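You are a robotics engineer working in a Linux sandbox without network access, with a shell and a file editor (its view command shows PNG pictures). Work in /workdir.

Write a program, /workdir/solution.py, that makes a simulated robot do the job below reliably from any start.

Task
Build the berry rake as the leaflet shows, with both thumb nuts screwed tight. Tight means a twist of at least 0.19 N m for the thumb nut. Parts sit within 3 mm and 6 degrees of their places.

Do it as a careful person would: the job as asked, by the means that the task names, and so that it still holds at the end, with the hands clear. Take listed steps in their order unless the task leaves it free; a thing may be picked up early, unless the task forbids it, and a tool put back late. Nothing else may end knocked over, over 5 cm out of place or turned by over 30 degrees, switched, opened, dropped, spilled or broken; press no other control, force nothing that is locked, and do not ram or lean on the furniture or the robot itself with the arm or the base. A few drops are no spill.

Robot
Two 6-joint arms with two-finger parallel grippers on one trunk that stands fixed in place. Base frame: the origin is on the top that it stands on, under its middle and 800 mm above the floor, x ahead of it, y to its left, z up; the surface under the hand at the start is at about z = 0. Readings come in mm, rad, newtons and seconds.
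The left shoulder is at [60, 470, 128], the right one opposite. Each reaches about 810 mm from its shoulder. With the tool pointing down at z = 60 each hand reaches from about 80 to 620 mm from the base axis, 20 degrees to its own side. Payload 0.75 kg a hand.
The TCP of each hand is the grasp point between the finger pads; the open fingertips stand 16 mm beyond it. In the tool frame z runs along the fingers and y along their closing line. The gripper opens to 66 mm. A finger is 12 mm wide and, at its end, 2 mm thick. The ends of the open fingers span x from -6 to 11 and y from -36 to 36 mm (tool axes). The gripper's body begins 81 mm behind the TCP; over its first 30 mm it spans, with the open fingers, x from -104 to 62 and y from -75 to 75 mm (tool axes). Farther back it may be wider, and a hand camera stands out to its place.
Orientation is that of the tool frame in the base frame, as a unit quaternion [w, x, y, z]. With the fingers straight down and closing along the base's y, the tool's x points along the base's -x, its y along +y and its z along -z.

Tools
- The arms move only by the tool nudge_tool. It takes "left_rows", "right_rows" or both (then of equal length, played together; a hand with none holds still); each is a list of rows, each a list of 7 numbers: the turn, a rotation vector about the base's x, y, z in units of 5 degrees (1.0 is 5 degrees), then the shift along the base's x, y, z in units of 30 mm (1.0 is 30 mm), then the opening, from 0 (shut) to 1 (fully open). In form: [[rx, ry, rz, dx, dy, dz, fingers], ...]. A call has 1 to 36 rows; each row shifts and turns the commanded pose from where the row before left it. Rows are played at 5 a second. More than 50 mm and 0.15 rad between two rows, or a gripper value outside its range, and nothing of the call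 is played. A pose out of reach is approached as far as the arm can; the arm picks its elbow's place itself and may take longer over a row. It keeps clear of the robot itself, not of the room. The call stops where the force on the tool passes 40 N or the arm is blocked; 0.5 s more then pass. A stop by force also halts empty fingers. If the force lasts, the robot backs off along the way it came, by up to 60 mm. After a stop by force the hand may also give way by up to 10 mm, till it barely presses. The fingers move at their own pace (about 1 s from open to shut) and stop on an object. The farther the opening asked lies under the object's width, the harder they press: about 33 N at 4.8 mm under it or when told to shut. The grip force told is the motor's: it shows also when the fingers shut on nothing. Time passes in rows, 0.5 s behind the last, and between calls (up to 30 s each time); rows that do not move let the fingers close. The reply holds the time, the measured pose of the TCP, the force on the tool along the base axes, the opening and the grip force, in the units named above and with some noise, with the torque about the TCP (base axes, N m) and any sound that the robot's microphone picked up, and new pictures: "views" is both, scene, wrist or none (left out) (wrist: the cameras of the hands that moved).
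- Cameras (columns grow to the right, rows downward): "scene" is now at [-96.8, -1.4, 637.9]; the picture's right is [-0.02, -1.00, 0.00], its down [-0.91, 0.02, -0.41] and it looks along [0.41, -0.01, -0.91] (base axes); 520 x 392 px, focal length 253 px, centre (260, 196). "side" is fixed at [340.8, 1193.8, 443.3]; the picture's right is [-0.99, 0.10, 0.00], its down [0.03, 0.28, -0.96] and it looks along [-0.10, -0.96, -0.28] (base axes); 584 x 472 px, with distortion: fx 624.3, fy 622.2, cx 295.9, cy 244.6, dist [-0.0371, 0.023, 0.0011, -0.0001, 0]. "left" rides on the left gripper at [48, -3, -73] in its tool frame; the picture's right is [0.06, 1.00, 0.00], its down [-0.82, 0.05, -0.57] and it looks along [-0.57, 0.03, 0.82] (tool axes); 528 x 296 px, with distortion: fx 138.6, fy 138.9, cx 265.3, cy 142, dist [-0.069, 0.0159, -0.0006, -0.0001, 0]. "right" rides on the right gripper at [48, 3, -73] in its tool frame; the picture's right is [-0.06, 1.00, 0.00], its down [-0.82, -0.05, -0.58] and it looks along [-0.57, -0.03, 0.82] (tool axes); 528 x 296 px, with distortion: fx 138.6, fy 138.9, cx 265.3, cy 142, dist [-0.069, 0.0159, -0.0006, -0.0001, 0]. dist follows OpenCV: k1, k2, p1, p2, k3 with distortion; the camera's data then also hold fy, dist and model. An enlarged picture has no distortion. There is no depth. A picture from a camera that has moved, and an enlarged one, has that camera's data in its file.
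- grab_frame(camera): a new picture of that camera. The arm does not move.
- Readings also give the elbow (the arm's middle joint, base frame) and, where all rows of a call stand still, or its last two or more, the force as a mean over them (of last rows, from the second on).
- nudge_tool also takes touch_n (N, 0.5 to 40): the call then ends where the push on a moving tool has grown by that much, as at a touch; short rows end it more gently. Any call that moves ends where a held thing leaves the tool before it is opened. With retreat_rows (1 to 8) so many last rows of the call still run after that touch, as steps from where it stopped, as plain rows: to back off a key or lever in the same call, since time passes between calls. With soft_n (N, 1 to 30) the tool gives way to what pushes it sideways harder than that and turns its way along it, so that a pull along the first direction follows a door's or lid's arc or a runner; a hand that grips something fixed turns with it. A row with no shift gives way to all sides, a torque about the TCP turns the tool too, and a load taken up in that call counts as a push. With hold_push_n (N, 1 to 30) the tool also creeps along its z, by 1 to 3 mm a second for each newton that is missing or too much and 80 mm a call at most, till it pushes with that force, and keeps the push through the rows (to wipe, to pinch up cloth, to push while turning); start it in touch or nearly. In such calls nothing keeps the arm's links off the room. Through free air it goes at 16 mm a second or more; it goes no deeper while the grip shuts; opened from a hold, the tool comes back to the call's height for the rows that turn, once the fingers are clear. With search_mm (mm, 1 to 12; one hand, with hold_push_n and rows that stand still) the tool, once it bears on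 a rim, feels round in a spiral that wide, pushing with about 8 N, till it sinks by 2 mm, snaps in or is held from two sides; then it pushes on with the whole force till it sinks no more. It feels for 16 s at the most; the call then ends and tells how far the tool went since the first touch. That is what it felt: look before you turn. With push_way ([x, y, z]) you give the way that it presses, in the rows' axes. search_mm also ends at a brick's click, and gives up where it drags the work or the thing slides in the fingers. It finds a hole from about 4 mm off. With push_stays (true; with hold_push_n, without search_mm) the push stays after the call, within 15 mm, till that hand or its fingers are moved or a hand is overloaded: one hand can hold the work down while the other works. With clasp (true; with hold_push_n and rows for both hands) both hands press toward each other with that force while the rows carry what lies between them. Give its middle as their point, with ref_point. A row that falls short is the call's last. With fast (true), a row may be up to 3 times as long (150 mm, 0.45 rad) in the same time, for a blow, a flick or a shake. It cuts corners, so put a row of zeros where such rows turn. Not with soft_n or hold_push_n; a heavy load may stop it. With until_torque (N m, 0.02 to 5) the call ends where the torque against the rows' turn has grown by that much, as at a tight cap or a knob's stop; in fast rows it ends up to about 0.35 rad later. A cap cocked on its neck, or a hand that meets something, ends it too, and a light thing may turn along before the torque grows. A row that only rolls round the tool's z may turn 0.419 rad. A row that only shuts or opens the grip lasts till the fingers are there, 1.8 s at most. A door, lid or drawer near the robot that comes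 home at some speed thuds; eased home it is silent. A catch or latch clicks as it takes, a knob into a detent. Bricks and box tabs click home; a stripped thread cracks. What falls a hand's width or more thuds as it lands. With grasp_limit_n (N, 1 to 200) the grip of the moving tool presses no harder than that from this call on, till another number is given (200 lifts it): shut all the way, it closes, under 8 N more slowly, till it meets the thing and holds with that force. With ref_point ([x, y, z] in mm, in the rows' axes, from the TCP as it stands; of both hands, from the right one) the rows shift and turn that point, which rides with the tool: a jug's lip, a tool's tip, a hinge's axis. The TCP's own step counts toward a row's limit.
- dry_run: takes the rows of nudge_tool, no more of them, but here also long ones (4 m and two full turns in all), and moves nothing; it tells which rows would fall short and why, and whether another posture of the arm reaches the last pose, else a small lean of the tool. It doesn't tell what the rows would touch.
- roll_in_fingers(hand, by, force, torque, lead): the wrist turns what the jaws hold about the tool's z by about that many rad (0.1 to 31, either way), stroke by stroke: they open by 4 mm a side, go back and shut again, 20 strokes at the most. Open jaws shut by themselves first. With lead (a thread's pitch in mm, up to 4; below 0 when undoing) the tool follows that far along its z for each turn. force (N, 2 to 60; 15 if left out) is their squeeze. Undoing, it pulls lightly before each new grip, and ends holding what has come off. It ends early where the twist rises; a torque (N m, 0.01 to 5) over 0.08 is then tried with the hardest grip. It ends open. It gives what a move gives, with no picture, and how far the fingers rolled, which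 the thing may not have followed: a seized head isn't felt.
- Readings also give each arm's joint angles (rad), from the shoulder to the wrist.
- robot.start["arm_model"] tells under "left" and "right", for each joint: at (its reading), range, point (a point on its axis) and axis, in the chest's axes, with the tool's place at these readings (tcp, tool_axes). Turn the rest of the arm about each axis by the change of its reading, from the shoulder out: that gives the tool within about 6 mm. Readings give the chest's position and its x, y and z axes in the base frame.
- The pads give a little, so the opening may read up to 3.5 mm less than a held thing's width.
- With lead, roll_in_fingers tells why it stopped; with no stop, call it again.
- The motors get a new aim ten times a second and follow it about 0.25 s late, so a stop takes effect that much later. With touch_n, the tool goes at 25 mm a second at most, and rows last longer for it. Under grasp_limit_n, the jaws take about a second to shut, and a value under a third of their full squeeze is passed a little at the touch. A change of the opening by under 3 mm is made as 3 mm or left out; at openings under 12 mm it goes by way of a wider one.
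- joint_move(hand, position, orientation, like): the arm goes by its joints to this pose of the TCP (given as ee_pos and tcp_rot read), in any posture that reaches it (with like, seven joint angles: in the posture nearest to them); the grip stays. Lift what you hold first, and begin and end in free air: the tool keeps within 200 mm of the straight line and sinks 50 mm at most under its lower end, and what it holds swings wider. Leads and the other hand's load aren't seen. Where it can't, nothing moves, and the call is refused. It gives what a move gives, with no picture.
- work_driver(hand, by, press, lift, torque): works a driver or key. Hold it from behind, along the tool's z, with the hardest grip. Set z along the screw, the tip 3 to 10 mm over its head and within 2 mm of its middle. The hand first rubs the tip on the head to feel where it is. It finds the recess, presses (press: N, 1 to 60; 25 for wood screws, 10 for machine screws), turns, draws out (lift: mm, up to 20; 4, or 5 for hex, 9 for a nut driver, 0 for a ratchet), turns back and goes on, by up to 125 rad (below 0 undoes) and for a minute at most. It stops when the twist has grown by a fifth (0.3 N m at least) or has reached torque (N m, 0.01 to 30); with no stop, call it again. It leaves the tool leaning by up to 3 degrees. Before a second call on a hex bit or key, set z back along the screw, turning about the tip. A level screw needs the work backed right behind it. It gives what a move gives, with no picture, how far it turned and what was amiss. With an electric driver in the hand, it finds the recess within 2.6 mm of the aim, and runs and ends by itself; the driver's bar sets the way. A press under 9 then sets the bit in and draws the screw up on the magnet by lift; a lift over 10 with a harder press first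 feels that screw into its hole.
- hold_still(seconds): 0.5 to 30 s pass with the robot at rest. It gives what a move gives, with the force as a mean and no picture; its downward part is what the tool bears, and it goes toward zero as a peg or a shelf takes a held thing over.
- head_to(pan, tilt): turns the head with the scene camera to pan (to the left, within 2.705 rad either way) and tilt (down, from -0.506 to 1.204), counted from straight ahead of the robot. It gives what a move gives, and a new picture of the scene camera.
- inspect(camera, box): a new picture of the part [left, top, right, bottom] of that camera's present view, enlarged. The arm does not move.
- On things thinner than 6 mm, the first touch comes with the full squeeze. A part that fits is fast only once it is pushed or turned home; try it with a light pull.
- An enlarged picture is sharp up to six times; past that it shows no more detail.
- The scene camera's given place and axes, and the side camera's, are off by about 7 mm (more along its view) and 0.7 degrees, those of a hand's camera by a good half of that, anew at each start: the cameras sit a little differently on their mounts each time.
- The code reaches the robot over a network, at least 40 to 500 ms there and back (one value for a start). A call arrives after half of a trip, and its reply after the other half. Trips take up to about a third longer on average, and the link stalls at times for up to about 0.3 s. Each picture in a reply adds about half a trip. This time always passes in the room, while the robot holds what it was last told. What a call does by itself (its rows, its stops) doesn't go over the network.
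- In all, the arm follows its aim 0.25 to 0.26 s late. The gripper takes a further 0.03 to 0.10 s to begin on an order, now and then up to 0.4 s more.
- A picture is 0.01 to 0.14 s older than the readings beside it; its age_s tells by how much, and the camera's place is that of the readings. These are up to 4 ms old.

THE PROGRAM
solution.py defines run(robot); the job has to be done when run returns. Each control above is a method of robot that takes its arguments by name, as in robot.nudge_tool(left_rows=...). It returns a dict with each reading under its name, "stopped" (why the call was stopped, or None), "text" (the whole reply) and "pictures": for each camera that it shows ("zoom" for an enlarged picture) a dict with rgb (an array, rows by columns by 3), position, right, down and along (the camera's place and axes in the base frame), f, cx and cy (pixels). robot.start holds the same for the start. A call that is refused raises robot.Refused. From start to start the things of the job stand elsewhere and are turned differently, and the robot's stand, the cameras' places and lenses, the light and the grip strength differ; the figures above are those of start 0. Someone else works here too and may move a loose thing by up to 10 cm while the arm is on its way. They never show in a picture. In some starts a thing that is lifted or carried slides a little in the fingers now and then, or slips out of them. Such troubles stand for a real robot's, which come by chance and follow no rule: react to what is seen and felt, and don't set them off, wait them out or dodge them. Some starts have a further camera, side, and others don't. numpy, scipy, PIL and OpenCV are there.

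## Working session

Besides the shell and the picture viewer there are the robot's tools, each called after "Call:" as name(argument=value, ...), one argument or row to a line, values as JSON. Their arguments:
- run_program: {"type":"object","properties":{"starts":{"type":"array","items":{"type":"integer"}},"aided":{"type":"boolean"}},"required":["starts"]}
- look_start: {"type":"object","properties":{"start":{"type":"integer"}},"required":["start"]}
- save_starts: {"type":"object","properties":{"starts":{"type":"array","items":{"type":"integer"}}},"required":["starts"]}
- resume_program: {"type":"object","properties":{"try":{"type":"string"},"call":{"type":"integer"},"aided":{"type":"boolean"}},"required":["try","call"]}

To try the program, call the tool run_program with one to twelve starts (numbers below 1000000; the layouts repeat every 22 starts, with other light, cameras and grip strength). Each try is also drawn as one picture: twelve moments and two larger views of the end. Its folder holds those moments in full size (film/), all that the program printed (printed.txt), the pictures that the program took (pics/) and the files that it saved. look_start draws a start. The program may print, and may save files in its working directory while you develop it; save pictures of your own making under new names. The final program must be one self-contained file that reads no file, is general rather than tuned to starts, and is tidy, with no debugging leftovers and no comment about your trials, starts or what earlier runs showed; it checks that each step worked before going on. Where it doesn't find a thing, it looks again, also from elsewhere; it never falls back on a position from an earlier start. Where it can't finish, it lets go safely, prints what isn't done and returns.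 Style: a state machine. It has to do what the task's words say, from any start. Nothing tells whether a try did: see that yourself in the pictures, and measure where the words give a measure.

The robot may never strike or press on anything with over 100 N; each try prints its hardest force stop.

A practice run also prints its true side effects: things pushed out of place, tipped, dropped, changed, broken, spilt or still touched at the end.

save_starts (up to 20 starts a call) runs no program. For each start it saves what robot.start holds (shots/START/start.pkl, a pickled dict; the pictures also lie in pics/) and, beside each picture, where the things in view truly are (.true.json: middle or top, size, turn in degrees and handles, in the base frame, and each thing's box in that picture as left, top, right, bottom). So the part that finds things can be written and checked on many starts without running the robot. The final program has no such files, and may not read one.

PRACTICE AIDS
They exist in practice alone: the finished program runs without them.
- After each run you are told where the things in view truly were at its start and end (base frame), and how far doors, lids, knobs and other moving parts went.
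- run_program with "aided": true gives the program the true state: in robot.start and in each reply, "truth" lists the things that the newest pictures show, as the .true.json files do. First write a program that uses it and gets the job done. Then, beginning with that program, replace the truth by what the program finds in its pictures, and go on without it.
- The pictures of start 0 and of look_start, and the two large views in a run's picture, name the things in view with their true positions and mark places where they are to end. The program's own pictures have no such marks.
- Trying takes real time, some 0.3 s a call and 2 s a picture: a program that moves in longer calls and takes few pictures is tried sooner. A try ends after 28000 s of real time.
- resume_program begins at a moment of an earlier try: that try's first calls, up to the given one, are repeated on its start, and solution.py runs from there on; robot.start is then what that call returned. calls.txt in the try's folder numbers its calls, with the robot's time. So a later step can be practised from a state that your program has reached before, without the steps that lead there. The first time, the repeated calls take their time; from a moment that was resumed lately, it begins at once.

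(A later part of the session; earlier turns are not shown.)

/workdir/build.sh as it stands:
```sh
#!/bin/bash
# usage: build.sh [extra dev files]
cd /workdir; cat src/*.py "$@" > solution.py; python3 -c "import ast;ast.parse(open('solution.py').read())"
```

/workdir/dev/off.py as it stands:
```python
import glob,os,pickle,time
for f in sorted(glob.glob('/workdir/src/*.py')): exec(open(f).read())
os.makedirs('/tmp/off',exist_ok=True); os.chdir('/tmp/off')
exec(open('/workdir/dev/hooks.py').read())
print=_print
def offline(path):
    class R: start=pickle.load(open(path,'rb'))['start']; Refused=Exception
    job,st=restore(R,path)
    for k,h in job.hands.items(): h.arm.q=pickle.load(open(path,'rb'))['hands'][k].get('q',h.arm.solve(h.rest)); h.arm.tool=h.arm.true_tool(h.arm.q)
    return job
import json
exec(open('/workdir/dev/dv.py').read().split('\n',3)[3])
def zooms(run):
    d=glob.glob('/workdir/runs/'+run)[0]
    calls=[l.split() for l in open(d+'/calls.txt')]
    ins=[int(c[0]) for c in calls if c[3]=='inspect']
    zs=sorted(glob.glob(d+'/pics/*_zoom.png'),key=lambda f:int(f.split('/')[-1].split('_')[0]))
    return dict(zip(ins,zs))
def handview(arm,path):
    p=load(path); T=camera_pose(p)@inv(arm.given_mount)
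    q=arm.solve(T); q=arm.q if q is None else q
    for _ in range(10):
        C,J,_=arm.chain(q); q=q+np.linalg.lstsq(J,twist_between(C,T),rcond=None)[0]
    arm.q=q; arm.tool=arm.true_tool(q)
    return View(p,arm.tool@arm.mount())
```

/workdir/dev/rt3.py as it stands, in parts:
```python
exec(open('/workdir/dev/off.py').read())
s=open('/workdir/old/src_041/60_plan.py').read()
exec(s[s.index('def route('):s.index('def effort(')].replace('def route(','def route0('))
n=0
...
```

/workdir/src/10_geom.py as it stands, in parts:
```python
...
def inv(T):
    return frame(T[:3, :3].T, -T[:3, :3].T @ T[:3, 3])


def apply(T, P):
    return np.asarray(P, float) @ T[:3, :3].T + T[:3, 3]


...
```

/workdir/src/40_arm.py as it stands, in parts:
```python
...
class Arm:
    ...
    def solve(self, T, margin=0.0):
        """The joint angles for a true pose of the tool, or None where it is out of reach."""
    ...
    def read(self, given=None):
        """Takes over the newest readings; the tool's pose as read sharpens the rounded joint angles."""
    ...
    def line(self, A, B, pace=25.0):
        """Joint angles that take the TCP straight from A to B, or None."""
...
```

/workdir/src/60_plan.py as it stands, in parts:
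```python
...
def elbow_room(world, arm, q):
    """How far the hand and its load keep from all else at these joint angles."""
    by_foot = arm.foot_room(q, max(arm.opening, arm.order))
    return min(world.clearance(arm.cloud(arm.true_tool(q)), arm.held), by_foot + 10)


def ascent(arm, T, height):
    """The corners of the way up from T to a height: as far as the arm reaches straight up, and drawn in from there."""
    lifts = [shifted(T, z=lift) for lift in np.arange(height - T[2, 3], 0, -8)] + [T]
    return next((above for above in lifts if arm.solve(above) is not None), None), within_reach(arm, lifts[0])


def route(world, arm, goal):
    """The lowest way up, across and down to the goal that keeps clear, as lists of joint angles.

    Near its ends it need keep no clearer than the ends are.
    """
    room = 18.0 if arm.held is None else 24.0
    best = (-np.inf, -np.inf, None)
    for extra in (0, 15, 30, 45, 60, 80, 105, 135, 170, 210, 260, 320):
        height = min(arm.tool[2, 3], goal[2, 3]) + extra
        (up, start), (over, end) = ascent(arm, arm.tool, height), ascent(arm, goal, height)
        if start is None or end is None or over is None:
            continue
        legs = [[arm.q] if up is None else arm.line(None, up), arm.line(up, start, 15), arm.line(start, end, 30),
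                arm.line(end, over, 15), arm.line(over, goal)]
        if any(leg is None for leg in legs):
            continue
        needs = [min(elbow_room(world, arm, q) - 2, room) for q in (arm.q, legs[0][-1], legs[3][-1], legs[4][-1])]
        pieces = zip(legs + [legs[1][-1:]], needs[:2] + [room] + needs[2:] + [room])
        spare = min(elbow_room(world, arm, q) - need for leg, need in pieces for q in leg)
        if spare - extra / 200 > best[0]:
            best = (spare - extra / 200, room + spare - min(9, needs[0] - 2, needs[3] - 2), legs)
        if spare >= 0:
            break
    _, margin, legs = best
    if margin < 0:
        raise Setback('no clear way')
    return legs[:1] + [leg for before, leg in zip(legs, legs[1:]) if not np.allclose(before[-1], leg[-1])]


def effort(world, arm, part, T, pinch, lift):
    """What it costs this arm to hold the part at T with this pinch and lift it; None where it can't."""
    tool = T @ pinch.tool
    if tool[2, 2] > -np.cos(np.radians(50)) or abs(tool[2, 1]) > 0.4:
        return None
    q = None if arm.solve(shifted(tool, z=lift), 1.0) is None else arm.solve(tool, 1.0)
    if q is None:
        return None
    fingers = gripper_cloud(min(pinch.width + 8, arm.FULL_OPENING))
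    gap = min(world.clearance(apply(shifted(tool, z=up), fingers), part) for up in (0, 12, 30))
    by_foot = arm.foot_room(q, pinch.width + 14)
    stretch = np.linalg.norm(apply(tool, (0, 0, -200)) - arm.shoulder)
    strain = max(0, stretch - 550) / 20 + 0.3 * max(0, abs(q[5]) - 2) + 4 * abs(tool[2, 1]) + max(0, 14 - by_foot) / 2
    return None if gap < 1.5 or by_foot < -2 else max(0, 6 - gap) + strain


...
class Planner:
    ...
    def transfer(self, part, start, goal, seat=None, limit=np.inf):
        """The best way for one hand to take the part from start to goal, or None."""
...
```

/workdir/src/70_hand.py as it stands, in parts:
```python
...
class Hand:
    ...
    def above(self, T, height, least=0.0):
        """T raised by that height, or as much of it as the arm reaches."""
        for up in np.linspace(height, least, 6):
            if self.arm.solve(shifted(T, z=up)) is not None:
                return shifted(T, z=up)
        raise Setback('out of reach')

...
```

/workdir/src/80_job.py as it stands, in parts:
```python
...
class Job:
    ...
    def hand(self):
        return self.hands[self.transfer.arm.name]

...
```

```bash
cd /workdir && cat > dev/rt4.py <<'EOF'
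exec(open('/workdir/dev/off.py').read())
s=open('/workdir/old/src_041/60_plan.py').read()
exec(s[s.index('def route('):s.index('def effort(')].replace('def route(','def route0('))
job=offline('/workdir/runs/043_start119/state_630.pkl'); hand=job.hand; arm=hand.arm; world=job.world
goal=hand.above(job.transfer.goal @ inv(arm.in_hand),25,12)
print(arm.tool[:3,3],goal[:3,3],arm.q,arm.solve(arm.tool),arm.solve(goal),np.linalg.norm(apply(arm.tool,(0,0,-200))-arm.error[9:12]-arm.shoulder),np.linalg.norm(apply(goal,(0,0,-200))-arm.error[9:12]-arm.shoulder))
try: print([[round(elbow_room(world,arm,q)) for q in l] for l in route0(world,arm,goal)])
except Setback as e: print(e)
for extra in (0, 15, 30, 45, 60, 80, 105, 135, 170, 210, 260, 320):
    height = min(arm.tool[2, 3], goal[2, 3]) + extra
    (up, start), (over, end) = ascent(arm, arm.tool, height), ascent(arm, goal, height)
    print(extra,[None if T is None else T[:3,3].round(0).tolist() for T in (up,start,end,over)])
    if start is None or end is None or over is None: continue
    legs = [[arm.q] if up is None else arm.line(None, up), arm.line(up, start, 15), arm.line(start, end, 30), arm.line(end, over, 15), arm.line(over, goal)]
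    print('   ',round(elbow_room(world,arm,arm.q),1),[l and [round(elbow_room(world,arm,q)) for q in l] for l in legs])
EOF
python3 dev/rt4.py
```

```text
[157.25  60.01  43.82] [224.9  -46.46  60.81] [ 1.67  0.33  2.01 -1.02  0.96 -1.12] [ 1.67  0.33  2.01 -1.02  0.96 -1.12] [ 1.52  0.7   1.28 -0.82  1.27  1.8 ] 371.70169609732835 518.8254915268576
no clear way
0 [[157.0, 60.0, 44.0], [157.0, 60.0, 44.0], [225.0, -46.0, 61.0], [225.0, -46.0, 61.0]]
    10.6 [[11], [11], [10, 11, -7, -26, -23, -24, -6, 5, 3, -7, -8, -2, 4, 3, 4, 1, 7, 16, 19, 22, 24, 25], [25], [25]]
15 [[157.0, 60.0, 59.0], [157.0, 60.0, 59.0], [225.0, -46.0, 61.0], [225.0, -46.0, 61.0]]
    10.6 [[24], [24], [21, 12, -7, -25, -22, -23, -6, 6, 3, -7, -7, -1, 5, 4, 5, 2, 8, 16, 21, 24, 24, 25], [25], [25]]
30 [[157.0, 60.0, 74.0], [157.0, 60.0, 74.0], [225.0, -46.0, 74.0], [225.0, -46.0, 74.0]]
    10.6 [[24, 29], [29], [30, 12, -6, -24, -21, -22, -5, 7, 4, -6, -6, 1, 6, 5, 6, 3, 9, 17, 26, 30, 30, 30], [30], [25]]
45 [[157.0, 60.0, 89.0], [157.0, 60.0, 89.0], [225.0, -46.0, 89.0], [225.0, -46.0, 89.0]]
    10.6 [[28, 30], [30], [30, 12, -6, -23, -20, -21, -5, 8, 4, -5, -5, 2, 7, 6, 7, 4, 10, 18, 27, 30, 30, 30], [30], [30, 25]]
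60 [[157.0, 60.0, 104.0], [157.0, 60.0, 104.0], [225.0, -46.0, 104.0], [225.0, -46.0, 104.0]]
    10.6 [[28, 29, 30], [30], [30, 13, -7, -22, -19, -20, -5, 9, 5, -4, -3, 3, 8, 7, 8, 5, 11, 19, 28, 30, 30, 30], [30], [30, 25]]
80 [[157.0, 60.0, 124.0], [157.0, 60.0, 124.0], [225.0, -46.0, 124.0], [225.0, -46.0, 124.0]]
    10.6 [[28, 29, 30, 30], [30], [30, 13, -7, -21, -18, -19, -4, 10, 5, -2, -2, 4, 10, 9, 10, 6, 12, 21, 29, 30, 30, 30], [30], [30, 30, 25]]
105 [[157.0, 60.0, 149.0], [157.0, 60.0, 149.0], [225.0, -46.0, 149.0], [225.0, -46.0, 149.0]]
    10.6 [[28, 29, 30, 30, 30], [30], [30, 14, -6, -19, -16, -17, -2, 12, 6, 0, 0, 6, 12, 11, 12, 8, 14, 22, 30, 30, 30, 30], [30], [30, 30, 30, 25]]
135 [[157.0, 60.0, 179.0], [157.0, 60.0, 179.0], [225.0, -46.0, 179.0], [225.0, -46.0, 179.0]]
    10.6 [[28, 29, 30, 30, 30, 30], [30], [30, 14, -5, -17, -14, -15, -1, 14, 7, 2, 2, 8, 14, 13, 14, 10, 16, 24, 30, 30, 30, 30], [30], [30, 30, 30, 30, 25]]
170 [[157.0, 60.0, 214.0], [157.0, 60.0, 214.0], [225.0, -46.0, 214.0], [225.0, -46.0, 214.0]]
    10.6 [[28, 29, 30, 30, 30, 30, 30], [30], [30, 14, -4, -15, -12, -13, 2, 17, 8, 4, 4, 10, 16, 15, 16, 13, 18, 27, 30, 30, 30, 30], [30], [30, 30, 30, 30, 30, 30, 25]]
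210 [[157.0, 60.0, 254.0], [157.0, 60.0, 254.0], [225.0, -46.0, 254.0], [225.0, -46.0, 254.0]]
    10.6 [[28, 28, 30, 30, 30, 30, 30, 30, 30], [30], [30, 15, -3, -12, -9, -10, 4, 19, 9, 7, 7, 13, 19, 18, 19, 15, 21, 29, 30, 30, 30, 30], [30], [30, 30, 30, 30, 30, 30, 30, 25]]
260 [[157.0, 60.0, 304.0], [157.0, 60.0, 304.0], [222.0, -37.0, 304.0], [225.0, -46.0, 296.0]]
    10.6 [[27, 28, 29, 30, 30, 30, 30, 30, 30, 30, 30], [30], [30, 18, -1, -9, -6, -7, 5, 22, 13, 10, 10, 12, 22, 21, 22, 19, 19, 27, 30, 30, 30, 30], [30, 30], [30, 30, 30, 30, 30, 30, 30, 30, 30, 25]]
320 [[157.0, 60.0, 364.0], [157.0, 60.0, 364.0], [210.0, 1.0, 364.0], [225.0, -46.0, 292.0]]
    10.6 [[27, 28, 29, 30, 30, 30, 30, 30, 30, 30, 30, 30, 30], [30], [30, 22, 5, -4, -1, -2, 1, 17, 27, 19, 16, 17, 19, 22, 27, 25, 23, 21, 20, 25, 30, 30], [30, 30, 30, 30, 30, 30], [30, 30, 30, 30, 30, 30, 30, 30, 30, 25]]
```

```bash
cd /workdir; cat tools/nt.py | head -30; python3 tools/nt.py 043
```

```text
import re,sys,glob
for d in sorted(glob.glob('/workdir/runs/'+sys.argv[1]+'*')):
    out=[];on=False
    for l in open(d+'/log.txt'):
        if '== SCREW' in l or '== RETI' in l: out.append('\n  '+l.split()[0][1:]+l.split()[3][:2]); on=False
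        m=re.search(r'nut in tool.* h (\S+) yaw (\d+) (\[.*?\])',l)
        if m and on: out.append('y'+m[2]+(m[3] if m[3]!='[]' else ''))
        m=re.search(r"roll (\d+) went (\S+) .*torque': (\S+)\} M (\S+) .*open (\S+) z \S+ (\w+)",l)
        if m: on=True; out.append('(%s%s %s %s)'%('R' if m[1]=='60' else '', abs(int(m[2])) if m[6]=='True' else '', m[4].replace('0.','.'),m[5][-3:]) if m[6]=='True' or len(sys.argv)>2 else '-')
    g=re.search(r'force ([1-9]\d)',open(d+'/log.txt').read())
    print(d.split('/')[-1], g and g[1], ' '.join(out))
043_start114 29 
  507SC - y6 - y5 - y5 - y2 - y2 - y2 - y1 - y2 (R59 .01 4.2) y3 - y19 - y8 - y27 - y24 (8 -.09 4.5) y21 (2 -.03 4.2) 
  834SC - y17 - y18 - y19 - y21 (R47 -.17 4.5) y12 (14 -.08 4.5) y30 (6 -.2 4.5) 
  1108RE (2 -.11 4.2)
043_start119 33 
  409SC - y4 - y4 - y5 (R29 -.21 4.3) y6 (5 .04 4.3) y1 (3 .04 4.3) 
  684SC - y4 - y4 - y3 (R19 -.3 4.3) y14 (2 -.24 4.3) y12 (11 -.02 4.3) 
  894RE (2 -.22 4.3)
043_start120 33 
  423SC - y5 - y4 - y4 - y3 - y4 - y2 - y2 - y3 (R57 -.17 4.1) y5 - y21 - y8 - y25 (5 -.03 4.1) y23 (7 -.02 4.1) 
  754SC - y20 - y21 - y22 (R27 -.17 4.5) y27 - y13 (4 -.22 4.1) y11 (6 -.21 4.1) 
  970RE (2 -.05 4.1)
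043_start121 22 
  423SC - y28 - y29 - y0 - y1 - y1 - y1 - y1 - y1 - y2 (R32 -.19 4.5) y29 - y18 - y6 - y2 - y28 - y25 - y22 - y19 - y17 - y15 - y12 (3 .03 4.5) y12 - y11 (3 .03 4.8) 
  815SC - y21 - y23 - y29 (R33 -.24 4.5) y27 - y17 - y12 - y9 - y6 - y5 (5 -.1 4.8) y4 - y2 (3 -.03 4.5) 
  1088RE - y10 - y8 (5 .0 4.5)
043_start122 23 
  505SC - y12 - y12 - y13 - y13 - y13 - y13 - y13 - y12 - y13 (R55 -.14 4.5) y7 - y29 - y27 (7 -.12 4.5) y26 (6 .03 4.5) 
  818SC - y4 - y4 - y3 (R6 -.19 4.3) y24 - y13 (4 .0 4.5) y11 (7 -.07 4.5) 
  1036RE - y21 - y20 - y17 - y14 - y12 - y9 (5 .06 4.5)
043_start123 33 
  452SC - y19 - y20 - y25 (R26 -.18 4.3) y4 - y20 - y7 (11 -.1 4.6) y0 (7 .04 4.3) 
  777SC - y7 - y8 - y8 (R14 -.14 4.6) y23 (15 -.02 4.3) y11 (5 -.12 4.6) 
  990RE (4 .05 4.3)
043_start124 33 
  496SC - y4 - y4 - y3 - y3 - y3 - y3 - y3 - y3 - y3 (R18 -.24 4.5) y16 (14 -.09 4.5) y4 (5 -.16 4.7) 
  780SC - y12 - y13 - y14 - y14 - y16 - y17 - y18 - y18 - y20 (R38 -.25 4.2) y23 (11 -.16 4.5) y16 (4 -.04 4.2) 
  1078RE (5 .0 4.2)
043_start125 33 
  555SC - y23 - y24 - y25 - y28 - y29 - y0 - y2 - y1 - y1 (R23 -.14 4.4) y8 - y23 - y9 (8 -.12 4.2) y2 (4 -.15 4.4) 
  863SC - y8 - y8 - y8 - y8 - y7 - y7 - y7 - y7 - y8 (R12 -.18 4.6) y25 (11 -.04 4.2) y17 (4 -.04 4.2) 
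  1173RE (3 -.01 4.2)
043_start126 33 
  375SC - y15 - y15 - y16 - y17 - y17 - y18 - y18 - y19 - y20 (R31 -.16 4.3) y29 - y22 - y9 (11 .01 4.3) y3 (11 .0 4.3) 
  672SC - y7 - y7 - y8 (R18 -.19 4.6) y20 (10 -.05 4.6) y12 (4 -.19 4.3) 
  884RE (3 .03 4.3)
043_start127 33 
  431SC - y4 - y4 - y7 (R27 -.12 4.4) y9 - y27 (6 -.01 4.4) y23 (10 -.05 4.9) 
  722SC - y7 - y7 - y6 (R14 -.19 4.4) y22 (11 -.16 4.4) y13 (6 -.23 4.4) 
  944RE (7 -.02 4.4)
043_start128 34 
  421SC - y5 - y6 - y6 - y5 - y4 - y4 - y3 - y3 - y3 (R28 -.18 4.3) y6 (6 -.17 4.3) y2 (6 .0 4.3) 
  734SC - y9 - y9 - y10 (R20 -.27 4.8) y20 (8 -.05 4.3) y13 (15 .04 4.3) 
  944RE (5 -.1 4.3)
043_start136 33 
  545SC - y13 - y13 - y14 - y16 - y14 - y16 - y17 - y19 - y22 (R27 -.19 4.2) y3 - y20 - y6 (5 -.05 4.4) y3 (5 -.02 4.2) 
  865SC - y22 - y23 - y23 (R31 -.23 4.2) y27 (15 -.15 4.2) y15 (2 -.1 4.2) 
  1146RE (3 -.01 4.2)
```

View /workdir/runs/043_start125/film.png

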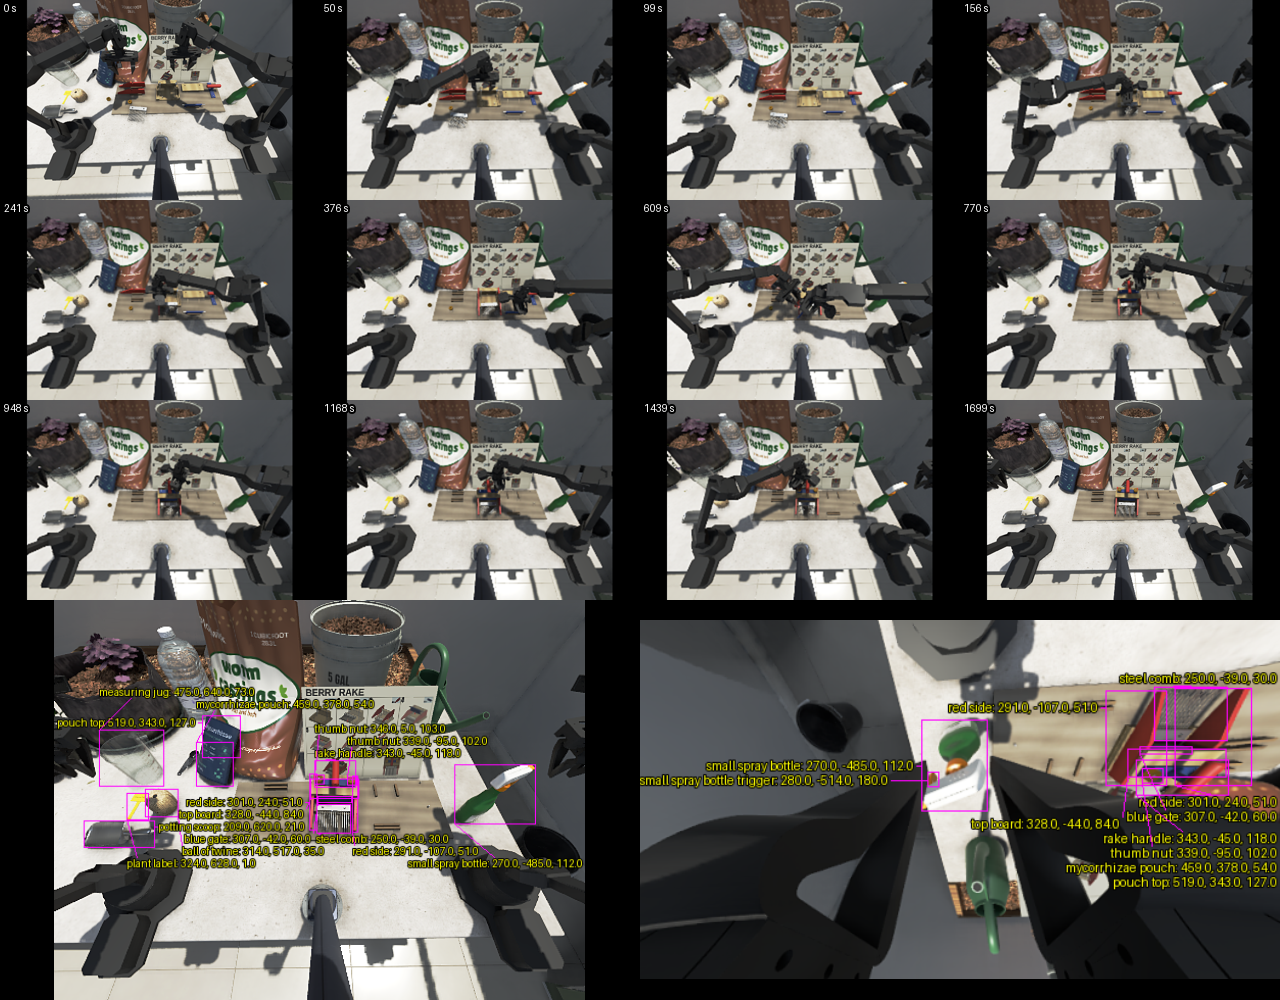

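```bash
cd /workdir && ./build.sh && cp -r src old/src_043 && python3 tools/unused.py | tail -12 && sed -n 1,45p solution.py && grep -n -i "open(\|pickle\|truth\|start [0-9]\|trial\|debug\|TODO\|earlier run" solution.py; grep -n "#" solution.py | grep -v "# ----" | cut -c1-150
```

```text
def survey 2392
def choose 2406
def locate 2414
def hand_over 2475
def verify 2502
def screw 2508
def retighten 2524
def recover 2532
def regrip 2550
def give_up 2563
def finish 2584
2595 lines; over 120: 0 over 130: 0 over 140 0
from collections import namedtuple
from dataclasses import dataclass
from enum import Enum, auto
from itertools import islice, permutations, product

import numpy as np
import cv2
from scipy.spatial import ConvexHull
from scipy.spatial.transform import Rotation


# ---------------------------------------------------------------- poses (4 x 4, mm)

def pose(x=0.0, y=0.0, z=0.0, rx=0.0, ry=0.0, rz=0.0):
    """A pose from a place and turns in degrees about x, then y, then z."""
    T = np.eye(4)
    T[:3, :3] = Rotation.from_euler('xyz', [rx, ry, rz], degrees=True).as_matrix()
    T[:3, 3] = x, y, z
    return T


def frame(R, p):
    T = np.eye(4)
    T[:3, :3], T[:3, 3] = R, p
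    return T


def inv(T):
    return frame(T[:3, :3].T, -T[:3, :3].T @ T[:3, 3])


def apply(T, P):
    return np.asarray(P, float) @ T[:3, :3].T + T[:3, 3]


def unit(v):
    v = np.asarray(v, float)
    return v / np.maximum(np.linalg.norm(v, axis=-1, keepdims=True), 1e-12)


def turn_matrix(vector):
    return cv2.Rodrigues(np.asarray(vector, float))[0]


def turn_vector(R):
487:# Every part has its z up and its x toward the rake's back, as it sits in the finished rake.
556:# Half turns that leave a part looking much the same; only the tines, the pins or the holes tell.
562:# Where the board's holders present their parts, in the board's frame.
569:# Where the leaflet puts the parts, in the body's frame.
609:# The rail, the camera, the housing behind and the wrist, each with the step of its lattice.
637:# Fingertips that reach under a part let it go from a little way up: the gap.
638:# The lie is how the part is turned for the pinch.
716:    colours: tuple              # its materials; it is sought by the first
718:    marks: list                 # the points that have to meet their counterparts
719:    entry: float                # height over the seat at which they do
720:    play: float                 # how far off they may then be
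721:    rests: list                 # the ways it can lie, as turns about x and y
722:    turns: tuple = (0,)         # turns about z that leave it the same
723:    peek: float = 0.0           # how far in front of its seat it is held so as not to hide the studs
724:    proud: float = 0.0          # height over the seat at which it comes to rest
725:    spin: float = 0.0           # how far it may be turned about its z without that showing from afar
726:    rescues: list = ()          # pinches that lift it, for the other hand or a better place, when it has fallen over
754:        self.T = None           # where it was last seen
755:        self.seat = None        # its pose in the body's frame, once it is fitted there
757:        self.leads = []         # where to look first once it is missed
758:        self.doubtful = False   # whether it may be the other way round than T says
774:        self.other_hand = []    # its shapes, while the hands are near each other
898:    BLOCKED = 9.0               # mm by which the aim runs ahead of a tool that has met something
899:    LONGEST_LAG = 42.0          # more than sag and pressing ever put between the aim and the tool
900:    # Calibration: joint zeros, sag of three joints, shift of the foot, twist of the camera's mount.
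903:    # The room round its own foot that the robot keeps the hand out of.
929:            # A hand that hangs about straight down has been told exactly that.
1425:# The seat tells that the goal is in the rake; with no goal, the part is lifted for the other hand to take.
1664:    # Views of the board for calibration, in the board's frame: x, y, z, yaw, lean.
1674:        self.free = None            # the arm's bias before it began to press
1675:        self.vain_presses = 0       # how often in a row the held part has not come square
2276:    PATIENCE = 11               # setbacks that one step may meet with
2277:    # Places to look down from, in the board's frame: x, y and the tool's yaw.
```

```bash
cd /workdir && python3 - <<'EOF'
f='/workdir/src/10_geom.py'; s=open(f).read()
doc='''"""Builds the berry rake in the leaflet's order and screws both thumb nuts tight.

Models of the board and the parts are fitted to the edges in the cameras' pictures; views of the board also
calibrate the arms. The state machine, Job, takes each part from finding it to checking its seat, and after
a setback it looks again and plans anew.
"""
'''
open(f,'w').write(doc+s)
EOF
./build.sh && head -8 solution.py && rm -rf old/src_043 && cp -r src old/src_044 && md5sum solution.py
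```

```text
"""Builds the berry rake in the leaflet's order and screws both thumb nuts tight.

Models of the board and the parts are fitted to the edges in the cameras' pictures; views of the board also
calibrate the arms. The state machine, Job, takes each part from finding it to checking its seat, and after
a setback it looks again and plans anew.
"""
from collections import namedtuple
from dataclasses import dataclass
202c57125741b6d4123ee1bede31cb0c  solution.py
```

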